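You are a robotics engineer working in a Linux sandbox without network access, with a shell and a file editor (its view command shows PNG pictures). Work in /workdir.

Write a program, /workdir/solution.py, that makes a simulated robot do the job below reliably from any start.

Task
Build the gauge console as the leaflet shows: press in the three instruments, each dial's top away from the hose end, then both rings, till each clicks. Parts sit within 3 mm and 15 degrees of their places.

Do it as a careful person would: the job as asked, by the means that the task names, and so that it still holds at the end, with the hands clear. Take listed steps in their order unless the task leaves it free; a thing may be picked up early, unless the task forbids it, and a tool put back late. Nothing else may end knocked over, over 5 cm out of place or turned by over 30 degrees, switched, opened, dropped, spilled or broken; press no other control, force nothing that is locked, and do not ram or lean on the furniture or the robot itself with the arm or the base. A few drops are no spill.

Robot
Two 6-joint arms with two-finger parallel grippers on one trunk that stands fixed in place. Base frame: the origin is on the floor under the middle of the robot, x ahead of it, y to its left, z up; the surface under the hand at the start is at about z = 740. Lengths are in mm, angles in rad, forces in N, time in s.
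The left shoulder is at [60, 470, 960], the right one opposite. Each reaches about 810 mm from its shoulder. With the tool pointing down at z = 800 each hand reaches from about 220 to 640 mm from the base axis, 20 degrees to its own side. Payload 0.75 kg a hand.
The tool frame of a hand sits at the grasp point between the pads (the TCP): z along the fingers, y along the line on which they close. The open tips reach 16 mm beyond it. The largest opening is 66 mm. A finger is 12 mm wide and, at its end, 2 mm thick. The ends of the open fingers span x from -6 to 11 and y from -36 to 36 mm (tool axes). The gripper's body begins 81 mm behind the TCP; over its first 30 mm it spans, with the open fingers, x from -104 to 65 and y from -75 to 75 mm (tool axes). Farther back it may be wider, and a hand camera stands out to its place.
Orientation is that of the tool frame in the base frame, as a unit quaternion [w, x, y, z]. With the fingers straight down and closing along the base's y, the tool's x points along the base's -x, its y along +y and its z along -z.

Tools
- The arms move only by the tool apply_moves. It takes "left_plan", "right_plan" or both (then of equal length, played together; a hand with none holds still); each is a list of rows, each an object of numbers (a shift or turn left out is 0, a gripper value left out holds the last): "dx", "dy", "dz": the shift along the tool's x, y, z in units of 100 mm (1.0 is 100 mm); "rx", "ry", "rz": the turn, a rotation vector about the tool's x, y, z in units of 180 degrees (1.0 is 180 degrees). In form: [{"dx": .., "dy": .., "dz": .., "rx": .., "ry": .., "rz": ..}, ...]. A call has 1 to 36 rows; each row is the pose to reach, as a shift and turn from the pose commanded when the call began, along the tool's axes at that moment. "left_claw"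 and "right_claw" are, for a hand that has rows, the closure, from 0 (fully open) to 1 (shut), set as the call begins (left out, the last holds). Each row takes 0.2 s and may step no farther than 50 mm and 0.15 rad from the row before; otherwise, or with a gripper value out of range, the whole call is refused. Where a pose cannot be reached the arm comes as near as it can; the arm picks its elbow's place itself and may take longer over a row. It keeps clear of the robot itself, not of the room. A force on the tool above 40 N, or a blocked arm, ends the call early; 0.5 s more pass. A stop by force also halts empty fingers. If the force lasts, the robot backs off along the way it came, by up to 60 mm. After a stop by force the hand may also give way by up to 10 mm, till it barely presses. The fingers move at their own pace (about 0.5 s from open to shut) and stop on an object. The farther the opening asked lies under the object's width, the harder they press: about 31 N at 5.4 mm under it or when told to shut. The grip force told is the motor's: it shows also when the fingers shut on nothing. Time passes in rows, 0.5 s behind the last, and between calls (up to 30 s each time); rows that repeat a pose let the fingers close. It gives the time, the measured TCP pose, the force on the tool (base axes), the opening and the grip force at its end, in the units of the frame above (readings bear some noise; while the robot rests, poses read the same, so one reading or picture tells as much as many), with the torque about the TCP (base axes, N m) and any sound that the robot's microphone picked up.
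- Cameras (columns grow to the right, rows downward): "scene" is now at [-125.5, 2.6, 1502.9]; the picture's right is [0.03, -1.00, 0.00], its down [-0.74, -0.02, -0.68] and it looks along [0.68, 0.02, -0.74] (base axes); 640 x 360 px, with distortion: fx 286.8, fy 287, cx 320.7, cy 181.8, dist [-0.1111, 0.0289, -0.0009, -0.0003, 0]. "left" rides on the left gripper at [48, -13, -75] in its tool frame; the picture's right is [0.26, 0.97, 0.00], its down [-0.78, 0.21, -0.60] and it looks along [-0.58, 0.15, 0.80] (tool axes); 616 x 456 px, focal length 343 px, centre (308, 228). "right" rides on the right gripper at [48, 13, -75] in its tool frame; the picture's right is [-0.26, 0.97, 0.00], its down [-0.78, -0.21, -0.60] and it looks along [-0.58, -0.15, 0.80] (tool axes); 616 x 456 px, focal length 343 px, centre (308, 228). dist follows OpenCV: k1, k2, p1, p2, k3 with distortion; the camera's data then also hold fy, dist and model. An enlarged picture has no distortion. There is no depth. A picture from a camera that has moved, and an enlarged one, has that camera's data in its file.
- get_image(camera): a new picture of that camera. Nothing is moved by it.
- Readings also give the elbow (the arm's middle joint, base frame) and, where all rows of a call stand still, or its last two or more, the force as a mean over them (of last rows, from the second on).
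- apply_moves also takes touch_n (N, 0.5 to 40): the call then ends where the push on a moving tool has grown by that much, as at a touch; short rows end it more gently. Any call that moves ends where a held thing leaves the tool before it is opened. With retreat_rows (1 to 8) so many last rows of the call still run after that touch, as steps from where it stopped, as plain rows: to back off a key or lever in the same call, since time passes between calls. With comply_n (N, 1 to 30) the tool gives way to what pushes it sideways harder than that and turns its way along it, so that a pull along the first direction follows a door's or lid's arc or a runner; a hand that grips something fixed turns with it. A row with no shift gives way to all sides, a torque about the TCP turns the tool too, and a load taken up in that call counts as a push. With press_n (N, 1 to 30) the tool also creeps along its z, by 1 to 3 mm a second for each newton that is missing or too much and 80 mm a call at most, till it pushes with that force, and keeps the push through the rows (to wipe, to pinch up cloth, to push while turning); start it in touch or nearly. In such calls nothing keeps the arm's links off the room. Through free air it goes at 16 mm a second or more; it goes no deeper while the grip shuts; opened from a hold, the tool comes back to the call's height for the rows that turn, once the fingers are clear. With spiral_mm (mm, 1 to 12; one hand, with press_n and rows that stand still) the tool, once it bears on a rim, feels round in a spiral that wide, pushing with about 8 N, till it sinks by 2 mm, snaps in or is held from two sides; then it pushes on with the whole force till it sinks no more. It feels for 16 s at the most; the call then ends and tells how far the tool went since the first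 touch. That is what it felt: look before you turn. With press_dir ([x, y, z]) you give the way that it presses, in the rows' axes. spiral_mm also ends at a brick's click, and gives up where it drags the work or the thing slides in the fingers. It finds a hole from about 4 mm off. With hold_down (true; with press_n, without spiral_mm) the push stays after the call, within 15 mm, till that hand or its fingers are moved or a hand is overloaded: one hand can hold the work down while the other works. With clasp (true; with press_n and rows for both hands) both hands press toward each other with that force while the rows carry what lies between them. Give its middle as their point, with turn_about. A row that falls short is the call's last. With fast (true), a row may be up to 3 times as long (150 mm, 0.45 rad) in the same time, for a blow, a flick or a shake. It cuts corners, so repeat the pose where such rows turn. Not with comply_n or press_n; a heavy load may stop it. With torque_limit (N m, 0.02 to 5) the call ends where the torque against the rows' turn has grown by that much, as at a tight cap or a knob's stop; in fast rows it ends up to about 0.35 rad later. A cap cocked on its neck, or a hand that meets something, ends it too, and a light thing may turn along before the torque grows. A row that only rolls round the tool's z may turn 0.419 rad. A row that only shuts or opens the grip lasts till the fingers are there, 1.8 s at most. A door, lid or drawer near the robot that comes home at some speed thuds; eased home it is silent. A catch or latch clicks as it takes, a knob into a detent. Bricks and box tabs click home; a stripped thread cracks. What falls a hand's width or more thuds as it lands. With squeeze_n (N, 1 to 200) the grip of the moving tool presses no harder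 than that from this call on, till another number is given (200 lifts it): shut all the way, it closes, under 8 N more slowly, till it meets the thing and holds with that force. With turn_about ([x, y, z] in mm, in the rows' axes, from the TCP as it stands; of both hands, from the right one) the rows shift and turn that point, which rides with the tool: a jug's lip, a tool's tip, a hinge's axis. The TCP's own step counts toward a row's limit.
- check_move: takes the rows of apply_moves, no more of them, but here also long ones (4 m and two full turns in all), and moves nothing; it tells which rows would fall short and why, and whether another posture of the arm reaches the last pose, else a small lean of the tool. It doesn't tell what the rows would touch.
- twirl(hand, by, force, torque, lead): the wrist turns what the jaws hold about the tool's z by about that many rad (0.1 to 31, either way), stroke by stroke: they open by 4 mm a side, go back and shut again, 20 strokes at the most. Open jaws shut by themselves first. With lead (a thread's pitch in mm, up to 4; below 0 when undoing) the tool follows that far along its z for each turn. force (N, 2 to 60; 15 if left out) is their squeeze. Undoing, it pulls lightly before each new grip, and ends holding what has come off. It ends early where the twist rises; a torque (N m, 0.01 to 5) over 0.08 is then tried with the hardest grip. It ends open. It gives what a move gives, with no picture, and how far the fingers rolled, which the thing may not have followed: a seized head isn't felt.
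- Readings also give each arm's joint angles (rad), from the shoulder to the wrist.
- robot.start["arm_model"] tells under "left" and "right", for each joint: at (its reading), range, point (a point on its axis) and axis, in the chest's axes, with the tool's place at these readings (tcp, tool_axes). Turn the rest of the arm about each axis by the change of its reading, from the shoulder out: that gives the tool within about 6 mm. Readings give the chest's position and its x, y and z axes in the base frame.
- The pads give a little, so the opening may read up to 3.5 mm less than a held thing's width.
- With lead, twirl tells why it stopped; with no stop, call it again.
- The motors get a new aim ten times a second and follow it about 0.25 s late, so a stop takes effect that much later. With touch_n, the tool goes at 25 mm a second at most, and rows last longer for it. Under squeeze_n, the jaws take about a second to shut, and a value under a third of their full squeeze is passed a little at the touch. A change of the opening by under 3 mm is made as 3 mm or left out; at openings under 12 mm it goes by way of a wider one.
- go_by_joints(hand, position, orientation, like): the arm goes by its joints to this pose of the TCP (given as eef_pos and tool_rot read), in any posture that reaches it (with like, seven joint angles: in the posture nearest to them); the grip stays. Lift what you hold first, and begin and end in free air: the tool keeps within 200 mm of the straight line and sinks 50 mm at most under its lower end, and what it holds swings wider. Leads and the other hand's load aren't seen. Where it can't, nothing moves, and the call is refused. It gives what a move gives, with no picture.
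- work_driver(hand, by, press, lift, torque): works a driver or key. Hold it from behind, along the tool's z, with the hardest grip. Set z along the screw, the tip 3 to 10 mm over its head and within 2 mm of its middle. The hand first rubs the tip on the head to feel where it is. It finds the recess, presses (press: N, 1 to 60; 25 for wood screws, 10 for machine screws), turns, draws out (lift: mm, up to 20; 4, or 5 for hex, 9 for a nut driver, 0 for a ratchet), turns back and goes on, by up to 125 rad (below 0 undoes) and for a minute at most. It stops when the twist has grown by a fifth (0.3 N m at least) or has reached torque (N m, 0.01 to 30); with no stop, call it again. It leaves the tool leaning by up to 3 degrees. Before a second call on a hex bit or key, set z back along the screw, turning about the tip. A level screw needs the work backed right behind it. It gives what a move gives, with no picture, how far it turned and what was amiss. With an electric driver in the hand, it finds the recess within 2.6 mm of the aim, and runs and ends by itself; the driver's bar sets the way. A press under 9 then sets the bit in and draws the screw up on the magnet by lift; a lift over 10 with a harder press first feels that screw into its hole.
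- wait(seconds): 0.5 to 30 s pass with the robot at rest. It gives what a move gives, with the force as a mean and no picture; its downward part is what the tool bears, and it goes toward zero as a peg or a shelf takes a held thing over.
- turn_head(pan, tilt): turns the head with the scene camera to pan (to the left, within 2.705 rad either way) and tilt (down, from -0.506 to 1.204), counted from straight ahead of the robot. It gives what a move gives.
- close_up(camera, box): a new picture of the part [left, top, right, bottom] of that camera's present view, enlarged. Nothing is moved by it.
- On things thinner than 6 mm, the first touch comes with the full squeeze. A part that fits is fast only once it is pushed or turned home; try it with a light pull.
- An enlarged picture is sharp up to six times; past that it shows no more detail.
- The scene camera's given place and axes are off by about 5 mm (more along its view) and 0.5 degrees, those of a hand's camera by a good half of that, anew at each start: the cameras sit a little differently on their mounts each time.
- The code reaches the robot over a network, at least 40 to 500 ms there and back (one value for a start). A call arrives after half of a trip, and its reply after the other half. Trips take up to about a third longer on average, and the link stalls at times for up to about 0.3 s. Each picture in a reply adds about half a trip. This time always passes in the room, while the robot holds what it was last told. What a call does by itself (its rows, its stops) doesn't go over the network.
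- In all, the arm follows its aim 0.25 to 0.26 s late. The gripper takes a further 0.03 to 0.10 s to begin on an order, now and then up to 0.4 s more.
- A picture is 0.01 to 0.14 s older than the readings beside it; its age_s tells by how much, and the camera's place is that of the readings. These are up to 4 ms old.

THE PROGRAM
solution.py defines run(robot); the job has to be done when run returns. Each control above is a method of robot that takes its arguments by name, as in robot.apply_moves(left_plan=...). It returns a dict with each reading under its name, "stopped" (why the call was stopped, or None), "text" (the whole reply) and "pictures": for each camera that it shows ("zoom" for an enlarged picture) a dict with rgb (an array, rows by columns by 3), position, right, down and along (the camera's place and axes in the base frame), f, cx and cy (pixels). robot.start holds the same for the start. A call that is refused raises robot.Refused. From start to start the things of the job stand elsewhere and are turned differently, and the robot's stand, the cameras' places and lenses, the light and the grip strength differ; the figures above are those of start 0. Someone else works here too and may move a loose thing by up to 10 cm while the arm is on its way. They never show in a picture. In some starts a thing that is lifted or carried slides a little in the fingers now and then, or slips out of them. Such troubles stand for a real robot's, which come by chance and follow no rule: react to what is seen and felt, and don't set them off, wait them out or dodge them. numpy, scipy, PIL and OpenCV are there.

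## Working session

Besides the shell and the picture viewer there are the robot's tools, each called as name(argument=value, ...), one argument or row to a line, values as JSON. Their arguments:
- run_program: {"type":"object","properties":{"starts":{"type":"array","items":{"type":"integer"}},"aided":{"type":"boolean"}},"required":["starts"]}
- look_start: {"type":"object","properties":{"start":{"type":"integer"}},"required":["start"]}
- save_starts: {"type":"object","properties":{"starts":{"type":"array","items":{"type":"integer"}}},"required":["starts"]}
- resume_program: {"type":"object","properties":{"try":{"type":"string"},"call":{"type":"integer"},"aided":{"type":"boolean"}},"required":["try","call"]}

Start 0 reads:
time: 0.0
left_eef_pos: [322.8, 142.1, 1002.4]
left_tool_rot: [-0.005, 0.002, 1.0, 0.006]
left_contact_force: [-0.3, -0.2, -1.2]
left_moment: [-0.01, -0.03, -0.04]
left_gripper_width: 66.0
left_finger_force: 0.0
left_joint angles: [0.894, 0.229, 0.0, 1.464, 0.002, 1.466, 0.89]
left_elbow: [139.2, 372.2, 1239.0]
right_eef_pos: [323.7, -139.7, 1011.2]
right_tool_rot: [-0.004, -0.003, 1.0, -0.006]
right_contact_force: [-0.1, 0.4, 0.2]
right_moment: [-0.01, -0.03, 0.03]
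right_gripper_width: 66.0
right_finger_force: 0.1
right_joint angles: [0.897, 0.232, 0.0, 1.431, 0.0, 1.494, 0.892]
right_elbow: [139.0, -371.0, 1237.8]
chest position: [0.0, -0.1, 959.9]
chest axes: [[1.0, 0.0, 0.0], [0.0, 1.0, 0.0], [0.0, 0.0, 1.0]]
head pan, tilt: [0.033, 0.829]
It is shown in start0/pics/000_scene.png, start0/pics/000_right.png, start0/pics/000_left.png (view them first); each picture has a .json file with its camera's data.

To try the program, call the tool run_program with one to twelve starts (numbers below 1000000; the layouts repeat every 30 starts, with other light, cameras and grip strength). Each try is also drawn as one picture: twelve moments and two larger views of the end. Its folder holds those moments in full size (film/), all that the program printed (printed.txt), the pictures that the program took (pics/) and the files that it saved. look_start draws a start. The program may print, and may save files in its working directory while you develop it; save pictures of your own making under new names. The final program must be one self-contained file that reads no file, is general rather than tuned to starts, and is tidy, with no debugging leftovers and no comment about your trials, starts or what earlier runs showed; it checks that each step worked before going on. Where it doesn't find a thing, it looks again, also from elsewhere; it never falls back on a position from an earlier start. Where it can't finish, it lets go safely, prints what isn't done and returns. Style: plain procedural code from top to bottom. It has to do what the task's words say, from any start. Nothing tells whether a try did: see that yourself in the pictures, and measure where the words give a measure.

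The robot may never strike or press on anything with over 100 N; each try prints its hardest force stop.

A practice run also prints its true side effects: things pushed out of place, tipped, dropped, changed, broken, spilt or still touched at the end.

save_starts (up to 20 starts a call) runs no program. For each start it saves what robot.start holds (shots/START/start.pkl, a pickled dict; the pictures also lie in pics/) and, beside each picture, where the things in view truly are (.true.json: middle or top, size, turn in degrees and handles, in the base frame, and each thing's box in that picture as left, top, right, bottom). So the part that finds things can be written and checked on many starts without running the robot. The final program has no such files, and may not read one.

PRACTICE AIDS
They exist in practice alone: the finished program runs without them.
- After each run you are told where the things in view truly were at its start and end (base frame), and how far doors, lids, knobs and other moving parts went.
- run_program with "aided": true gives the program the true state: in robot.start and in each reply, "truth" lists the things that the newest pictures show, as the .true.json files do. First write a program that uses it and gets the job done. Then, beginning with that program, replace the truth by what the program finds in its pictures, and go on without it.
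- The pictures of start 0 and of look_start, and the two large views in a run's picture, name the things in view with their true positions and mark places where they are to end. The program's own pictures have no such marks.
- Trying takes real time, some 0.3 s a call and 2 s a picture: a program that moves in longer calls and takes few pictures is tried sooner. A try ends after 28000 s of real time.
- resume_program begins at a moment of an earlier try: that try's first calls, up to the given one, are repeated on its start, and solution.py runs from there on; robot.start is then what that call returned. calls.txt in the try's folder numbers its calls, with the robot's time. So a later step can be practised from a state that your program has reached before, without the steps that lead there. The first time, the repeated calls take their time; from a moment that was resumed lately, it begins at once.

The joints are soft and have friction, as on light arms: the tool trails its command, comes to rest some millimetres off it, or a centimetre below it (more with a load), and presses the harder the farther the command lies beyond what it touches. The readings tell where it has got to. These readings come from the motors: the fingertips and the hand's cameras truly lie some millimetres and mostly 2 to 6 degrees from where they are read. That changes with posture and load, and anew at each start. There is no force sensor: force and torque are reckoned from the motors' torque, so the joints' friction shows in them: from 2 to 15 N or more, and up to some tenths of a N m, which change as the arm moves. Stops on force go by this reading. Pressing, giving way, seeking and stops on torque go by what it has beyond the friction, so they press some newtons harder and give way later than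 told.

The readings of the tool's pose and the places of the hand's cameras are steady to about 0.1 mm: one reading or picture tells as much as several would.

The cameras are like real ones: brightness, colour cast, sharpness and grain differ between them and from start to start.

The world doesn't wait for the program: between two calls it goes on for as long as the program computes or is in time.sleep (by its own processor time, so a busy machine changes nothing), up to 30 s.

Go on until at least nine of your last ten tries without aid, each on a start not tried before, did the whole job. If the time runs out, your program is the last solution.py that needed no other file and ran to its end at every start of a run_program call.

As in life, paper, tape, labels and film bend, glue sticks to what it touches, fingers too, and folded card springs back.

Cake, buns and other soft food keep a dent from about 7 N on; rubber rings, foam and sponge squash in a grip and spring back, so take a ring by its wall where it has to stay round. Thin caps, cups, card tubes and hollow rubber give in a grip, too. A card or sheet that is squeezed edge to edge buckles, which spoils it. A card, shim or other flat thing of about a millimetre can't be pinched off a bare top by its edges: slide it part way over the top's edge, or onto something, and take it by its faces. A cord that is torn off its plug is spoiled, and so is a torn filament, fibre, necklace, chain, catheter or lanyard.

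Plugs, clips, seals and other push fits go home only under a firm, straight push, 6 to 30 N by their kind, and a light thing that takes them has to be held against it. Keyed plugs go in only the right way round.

```bash
cd /workdir; ls -laR . | head -50; cat start0/pics/*.json; nproc; free -g; python3 -c "import cv2, scipy, numpy; print(cv2.__version__, scipy.__version__, numpy.__version__)"
```

```text
.:
total 16
drwxr-xr-x  4 agent agent 4096 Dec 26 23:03 .
drwxr-xr-x 22 root  root  4096 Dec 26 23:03 ..
drwxr-xr-x  2 agent agent 4096 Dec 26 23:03 pics
drwxr-xr-x  3 agent agent 4096 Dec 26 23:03 start0

./pics:
total 8
drwxr-xr-x 2 agent agent 4096 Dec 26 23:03 .
drwxr-xr-x 4 agent agent 4096 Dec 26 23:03 ..

./start0:
total 12
drwxr-xr-x 3 agent agent 4096 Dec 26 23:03 .
drwxr-xr-x 4 agent agent 4096 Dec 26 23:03 ..
drwxr-xr-x 2 agent agent 4096 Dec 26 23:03 pics

./start0/pics:
total 1020
drwxr-xr-x 2 agent agent   4096 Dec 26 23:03 .
drwxr-xr-x 3 agent agent   4096 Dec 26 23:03 ..
-rw-r--r-- 1 agent agent    196 Jan  1  1970 000_left.json
-rw-r--r-- 1 agent agent 343045 Jan  1  1970 000_left.png
-rw-r--r-- 1 agent agent    199 Jan  1  1970 000_right.json
-rw-r--r-- 1 agent agent 396435 Jan  1  1970 000_right.png
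-rw-r--r-- 1 agent agent    271 Jan  1  1970 000_scene.json
-rw-r--r-- 1 agent agent 282539 Jan  1  1970 000_scene.png
{"position": [276.1, 128.3, 1077.8], "right": [-0.2528, 0.9674, 0.0138], "down": [0.7842, 0.1966, 0.5885], "along": [0.5666, 0.1596, -0.8084], "f": 342.7, "cx": 308.0, "cy": 228.0, "age_s": 0.036}{"position": [275.4, -127.6, 1084.9], "right": [0.2516, 0.9677, -0.0149], "down": [0.7832, -0.1945, 0.5905], "along": [0.5686, -0.1603, -0.8069], "f": 342.7, "cx": 308.0, "cy": 228.0, "age_s": 0.023}{"position": [-125.5, 2.6, 1502.9], "right": [0.0325, -0.9995, 0.0], "down": [-0.737, -0.024, -0.6755], "along": [0.6751, 0.022, -0.7374], "f": 286.8, "cx": 320.7, "cy": 181.8, "fy": 287.0, "dist": [-0.1111, 0.0289, -0.0009, -0.0003, 0], "model": "radial", "age_s": 0.03}2
               total        used        free      shared  buff/cache   available
Mem:               3           0           3           0           0           3
Swap:              0           0           0
4.12.0 1.16.1 2.3.5
```

View /workdir/start0/pics/000_scene.png

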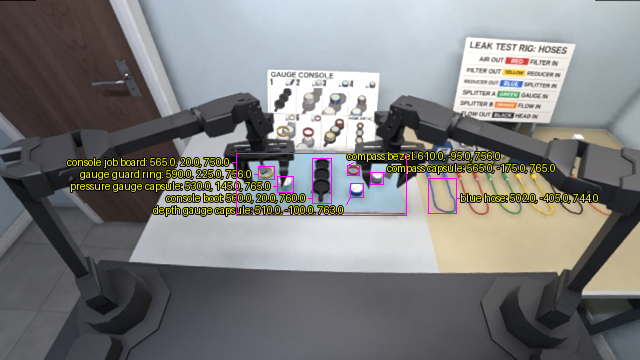

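View /workdir/start0/pics/000_right.png

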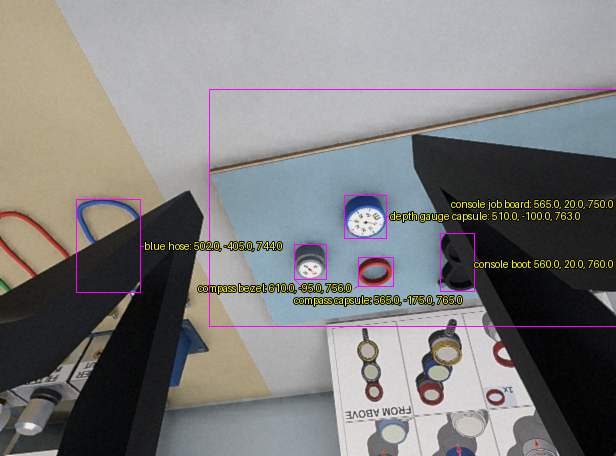

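View /workdir/start0/pics/000_left.png

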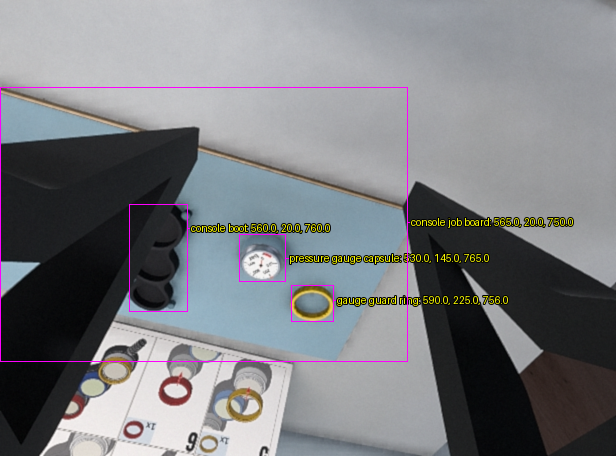

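save_starts(
  starts=[0,1,2,3,4,5,6,7,8,9,10,11,12,13,14,15,16,17,18,19],
)

```text
shots/0: start.pkl, pics/000_scene.true.json, pics/000_right.true.json, pics/000_left.true.json
shots/1: start.pkl, pics/000_scene.true.json, pics/000_right.true.json, pics/000_left.true.json
shots/2: start.pkl, pics/000_scene.true.json, pics/000_right.true.json, pics/000_left.true.json
shots/3: start.pkl, pics/000_scene.true.json, pics/000_right.true.json, pics/000_left.true.json
shots/4: start.pkl, pics/000_scene.true.json, pics/000_right.true.json, pics/000_left.true.json
shots/5: start.pkl, pics/000_scene.true.json, pics/000_right.true.json, pics/000_left.true.json
shots/6: start.pkl, pics/000_scene.true.json, pics/000_right.true.json, pics/000_left.true.json
shots/7: start.pkl, pics/000_scene.true.json, pics/000_right.true.json, pics/000_left.true.json
shots/8: start.pkl, pics/000_scene.true.json, pics/000_right.true.json, pics/000_left.true.json
shots/9: start.pkl, pics/000_scene.true.json, pics/000_right.true.json, pics/000_left.true.json
shots/10: start.pkl, pics/000_scene.true.json, pics/000_right.true.json, pics/000_left.true.json
shots/11: start.pkl, pics/000_scene.true.json, pics/000_right.true.json, pics/000_left.true.json
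shots/12: start.pkl, pics/000_scene.true.json, pics/000_right.true.json, pics/000_left.true.json
shots/13: start.pkl, pics/000_scene.true.json, pics/000_right.true.json, pics/000_left.true.json
shots/14: start.pkl, pics/000_scene.true.json, pics/000_right.true.json, pics/000_left.true.json
shots/15: start.pkl, pics/000_scene.true.json, pics/000_right.true.json, pics/000_left.true.json
shots/16: start.pkl, pics/000_scene.true.json, pics/000_right.true.json, pics/000_left.true.json
shots/17: start.pkl, pics/000_scene.true.json, pics/000_right.true.json, pics/000_left.true.json
shots/18: start.pkl, pics/000_scene.true.json, pics/000_right.true.json, pics/000_left.true.json
shots/19: start.pkl, pics/000_scene.true.json, pics/000_right.true.json, pics/000_left.true.json
```

look_start(
  start=1,
)

```text
time: 0.0
left_eef_pos: [326.9, 133.4, 1053.9]
left_tool_rot: [-0.005, 0.002, 1.0, 0.006]
left_contact_force: [-0.2, 0.6, -1.1]
left_moment: [-0.02, 0.0, -0.01]
left_gripper_width: 65.9
left_finger_force: 0.2
left_joint angles: [0.901, 0.255, 0.0, 1.253, 0.002, 1.649, 0.895]
left_elbow: [143.0, 364.9, 1234.8]
right_eef_pos: [313.7, -161.9, 1085.5]
right_tool_rot: [-0.003, -0.002, 1.0, -0.005]
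right_contact_force: [0.4, -0.1, -0.6]
right_moment: [-0.04, -0.02, 0.01]
right_gripper_width: 65.9
right_finger_force: 0.1
right_joint angles: [0.883, 0.15, 0.0, 1.295, -0.002, 1.709, 0.878]
right_elbow: [125.9, -389.9, 1247.9]
chest position: [0.1, 0.1, 959.9]
chest axes: [[1.0, 0.0, 0.0], [0.0, 1.0, 0.0], [0.0, 0.0, 1.0]]
head pan, tilt: [-0.375, 1.019]
pictures: runs/002_start1/pics/000_scene.png, runs/002_start1/pics/000_right.png, runs/002_start1/pics/000_left.png
```

save_starts(
  starts=[20,21,22,23,24,25,26,27,28,29],
)

```text
shots/20: start.pkl, pics/000_scene.true.json, pics/000_right.true.json, pics/000_left.true.json
shots/21: start.pkl, pics/000_scene.true.json, pics/000_right.true.json, pics/000_left.true.json
shots/22: start.pkl, pics/000_scene.true.json, pics/000_right.true.json, pics/000_left.true.json
shots/23: start.pkl, pics/000_scene.true.json, pics/000_right.true.json, pics/000_left.true.json
shots/24: start.pkl, pics/000_scene.true.json, pics/000_right.true.json, pics/000_left.true.json
shots/25: start.pkl, pics/000_scene.true.json, pics/000_right.true.json, pics/000_left.true.json
shots/26: start.pkl, pics/000_scene.true.json, pics/000_right.true.json, pics/000_left.true.json
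shots/27: start.pkl, pics/000_scene.true.json, pics/000_right.true.json, pics/000_left.true.json
shots/28: start.pkl, pics/000_scene.true.json, pics/000_right.true.json, pics/000_left.true.json
shots/29: start.pkl, pics/000_scene.true.json, pics/000_right.true.json, pics/000_left.true.json
```

```bash
cd /workdir; ls shots/0 shots/0/pics; cat shots/0/pics/000_scene.true.json; echo; python3 -c "
import pickle
d=pickle.load(open('shots/0/start.pkl','rb'))
for k,v in d.items():
    if k=='pictures':
        for c,p in v.items(): print(c,{a:(b if a!='rgb' else b.shape) for a,b in p.items()})
    else: print(k,repr(v))
"
```

```text
shots/0:
pics
start.pkl

shots/0/pics:
000_left.json
000_left.png
000_left.true.json
000_right.json
000_right.png
000_right.true.json
000_scene.json
000_scene.png
000_scene.true.json
{"time_s": 0.0, "things": [{"name": "pressure gauge capsule", "centre": [530.0, 145.0, 765.0], "size": [52.0, 52.0, 29.0], "yaw": -40.0, "tilt": 0, "foot_top_z": [751.0, 780.0], "box": [277, 176, 293, 192]}, {"name": "depth gauge capsule", "centre": [510.0, -100.0, 763.0], "size": [46.0, 46.0, 24.0], "yaw": -155.0, "tilt": 0, "foot_top_z": [751.0, 775.0], "box": [350, 183, 363, 197]}, {"name": "compass capsule", "centre": [565.0, -175.0, 765.0], "size": [40.0, 40.0, 29.0], "yaw": -60.0, "tilt": 0, "foot_top_z": [751.0, 780.0], "box": [370, 172, 383, 184]}, {"name": "gauge guard ring", "centre": [590.0, 225.0, 756.0], "size": [56.0, 56.0, 11.0], "yaw": 90.0, "tilt": 0, "foot_top_z": [751.0, 762.0], "box": [258, 166, 274, 179]}, {"name": "compass bezel", "centre": [610.0, -95.0, 756.0], "size": [45.0, 45.0, 11.0], "yaw": 90.0, "tilt": 0, "foot_top_z": [751.0, 762.0], "box": [347, 165, 359, 175]}, {"name": "console boot", "centre": [560.0, 20.0, 760.0], "size": [63.0,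 200.0, 18.0], "yaw": -90.0, "tilt": 0, "foot_top_z": [751.0, 769.0], "box": [312, 158, 331, 203]}, {"name": "console job board", "centre": [565.0, 20.0, 750.0], "size": [560.0, 280.0, 21.0], "yaw": -90.0, "tilt": 0, "foot_top_z": [740.0, 761.0], "box": [236, 153, 406, 215]}, {"name": "blue hose", "centre": [502.0, -405.0, 744.0], "corners": [[447.0, -377.0, 743.0], [442.0, -428.0, 743.0], [583.0, -437.0, 747.0], [583.0, -373.0, 747.0]], "top_z": 747.0, "box": [428, 178, 456, 213]}]}
stopped None
text 'time: 0.0\nleft_eef_pos: [322.8, 142.1, 1002.4]\nleft_tool_rot: [-0.005, 0.002, 1.0, 0.006]\nleft_contact_force: [-0.3, -0.2, -1.2]\nleft_moment: [-0.01, -0.03, -0.04]\nleft_gripper_width: 66.0\nleft_finger_force: 0.0\nleft_joint angles: [0.894, 0.229, 0.0, 1.464, 0.002, 1.466, 0.89]\nleft_elbow: [139.2, 372.2, 1239.0]\nright_eef_pos: [323.7, -139.7, 1011.2]\nright_tool_rot: [-0.004, -0.003, 1.0, -0.006]\nright_contact_force: [-0.1, 0.4, 0.2]\nright_moment: [-0.01, -0.03, 0.03]\nright_gripper_width: 66.0\nright_finger_force: 0.1\nright_joint angles: [0.897, 0.232, 0.0, 1.431, 0.0, 1.494, 0.892]\nright_elbow: [139.0, -371.0, 1237.8]\nchest position: [0.0, -0.1, 959.9]\nchest axes: [[1.0, 0.0, 0.0], [0.0, 1.0, 0.0], [0.0, 0.0, 1.0]]\nhead pan, tilt: [0.033, 0.829]'
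time 0.0
left_eef_pos [322.8, 142.1, 1002.4]
left_tool_rot [-0.005, 0.002, 1.0, 0.006]
left_contact_force [-0.3, -0.2, -1.2]
left_moment [-0.01, -0.03, -0.04]
left_gripper_width 66.0
left_finger_force 0.0
left_joint angles [0.894, 0.229, 0.0, 1.464, 0.002, 1.466, 0.89]
left_elbow [139.2, 372.2, 1239.0]
right_eef_pos [323.7, -139.7, 1011.2]
right_tool_rot [-0.004, -0.003, 1.0, -0.006]
right_contact_force [-0.1, 0.4, 0.2]
right_moment [-0.01, -0.03, 0.03]
right_gripper_width 66.0
right_finger_force 0.1
right_joint angles [0.897, 0.232, 0.0, 1.431, 0.0, 1.494, 0.892]
right_elbow [139.0, -371.0, 1237.8]
chest position [0.0, -0.1, 959.9]
chest axes [[1.0, 0.0, 0.0], [0.0, 1.0, 0.0], [0.0, 0.0, 1.0]]
head pan, tilt [0.033, 0.829]
scene {'position': array([-125.5,    2.6, 1502.9]), 'right': array([ 0.0325, -0.9995,  0.    ]), 'down': array([-0.737 , -0.024 , -0.6755]), 'along': array([ 0.6751,  0.022 , -0.7374]), 'f': 286.8, 'cx': 320.7, 'cy': 181.8, 'fy': 287.0, 'dist': array([-0.1111,  0.0289, -0.0009, -0.0003,  0.    ]), 'model': 'radial', 'age_s': 0.03, 'rgb': (360, 640, 3)}
right {'position': array([ 275.4, -127.6, 1084.9]), 'right': array([ 0.2516,  0.9677, -0.0149]), 'down': array([ 0.7832, -0.1945,  0.5905]), 'along': array([ 0.5686, -0.1603, -0.8069]), 'f': 342.7, 'cx': 308.0, 'cy': 228.0, 'age_s': 0.023, 'rgb': (456, 616, 3)}
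left {'position': array([ 276.1,  128.3, 1077.8]), 'right': array([-0.2528,  0.9674,  0.0138]), 'down': array([0.7842, 0.1966, 0.5885]), 'along': array([ 0.5666,  0.1596, -0.8084]), 'f': 342.7, 'cx': 308.0, 'cy': 228.0, 'age_s': 0.036, 'rgb': (456, 616, 3)}
arm_model {'left': {'at': [0.89431, 0.22794, 0.0, 1.46468, 0.00192, 1.46573, 0.89047], 'range': [[-3.05433, 3.05433], [-1.81514, 1.22173], [0.0, 0.0], [0.03491, 3.10669], [-3.05433, 3.05433], [-1.8326, 2.19911], [-3.05433, 3.05433]], 'point': [[60.0, 470.0, -48.0], [60.0, 470.0, 0.0], [60.0, 470.0, 0.0], [138.8, 371.9, 278.8], [263.0, 217.1, 254.5], [325.2, 139.7, 242.3], [323.9, 141.0, 137.6]], 'axis': [[0.0, 0.0, -1.0], [0.7798, 0.6261, 0.0], [0.0, 0.0, 0.0], [0.7798, 0.6261, 0.0], [-0.6214, 0.774, 0.1215], [0.7796, 0.6262, -0.0019], [0.0119, -0.0118, 0.9999]], 'slides': [False, False, False, False, False, False, False], 'tcp': [322.9, 142.1, 42.6], 'tool_axes': [[-0.9999, 0.0028, 0.0112], [0.0029, 0.9999, 0.0118], [-0.0111, 0.0118, -0.9999]]}, 'right': {'at': [0.89692, 0.23161, 0.0, 1.43117, 0.00052, 1.494, 0.89151], 'range': [[-3.05433, 3.05433], [-1.81514, 1.22173], [0.0, 0.0], [0.03491, 3.10669], [-3.05433, 3.05433], [-1.8326, 2.19911], [-3.05433, 3.05433]], 'point': [[60.0, -470.0, -48.1], [60.0, -470.0, 0.0], [60.0, -470.0, 0.0], [139.1, -370.9, 278.3], [263.4, -215.3, 260.0], [325.6, -137.5, 250.8], [324.5, -138.7, 146.1]], 'axis': [[0.0, 0.0, 1.0], [-0.7814, 0.624, 0.0], [0.0, 0.0, 0.0], [-0.7814, 0.624, 0.0], [0.6214, 0.7781, -0.0918], [-0.7814, 0.6241, 0.0005], [-0.0099, -0.0116, -0.9999]], 'slides': [False, False, False, False, False, False, False], 'tcp': [323.7, -139.8, 51.1], 'tool_axes': [[-0.9999, -0.0044, 0.0091], [-0.0045, 0.9999, -0.0115], [-0.0091, -0.0116, -0.9999]]}}
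```

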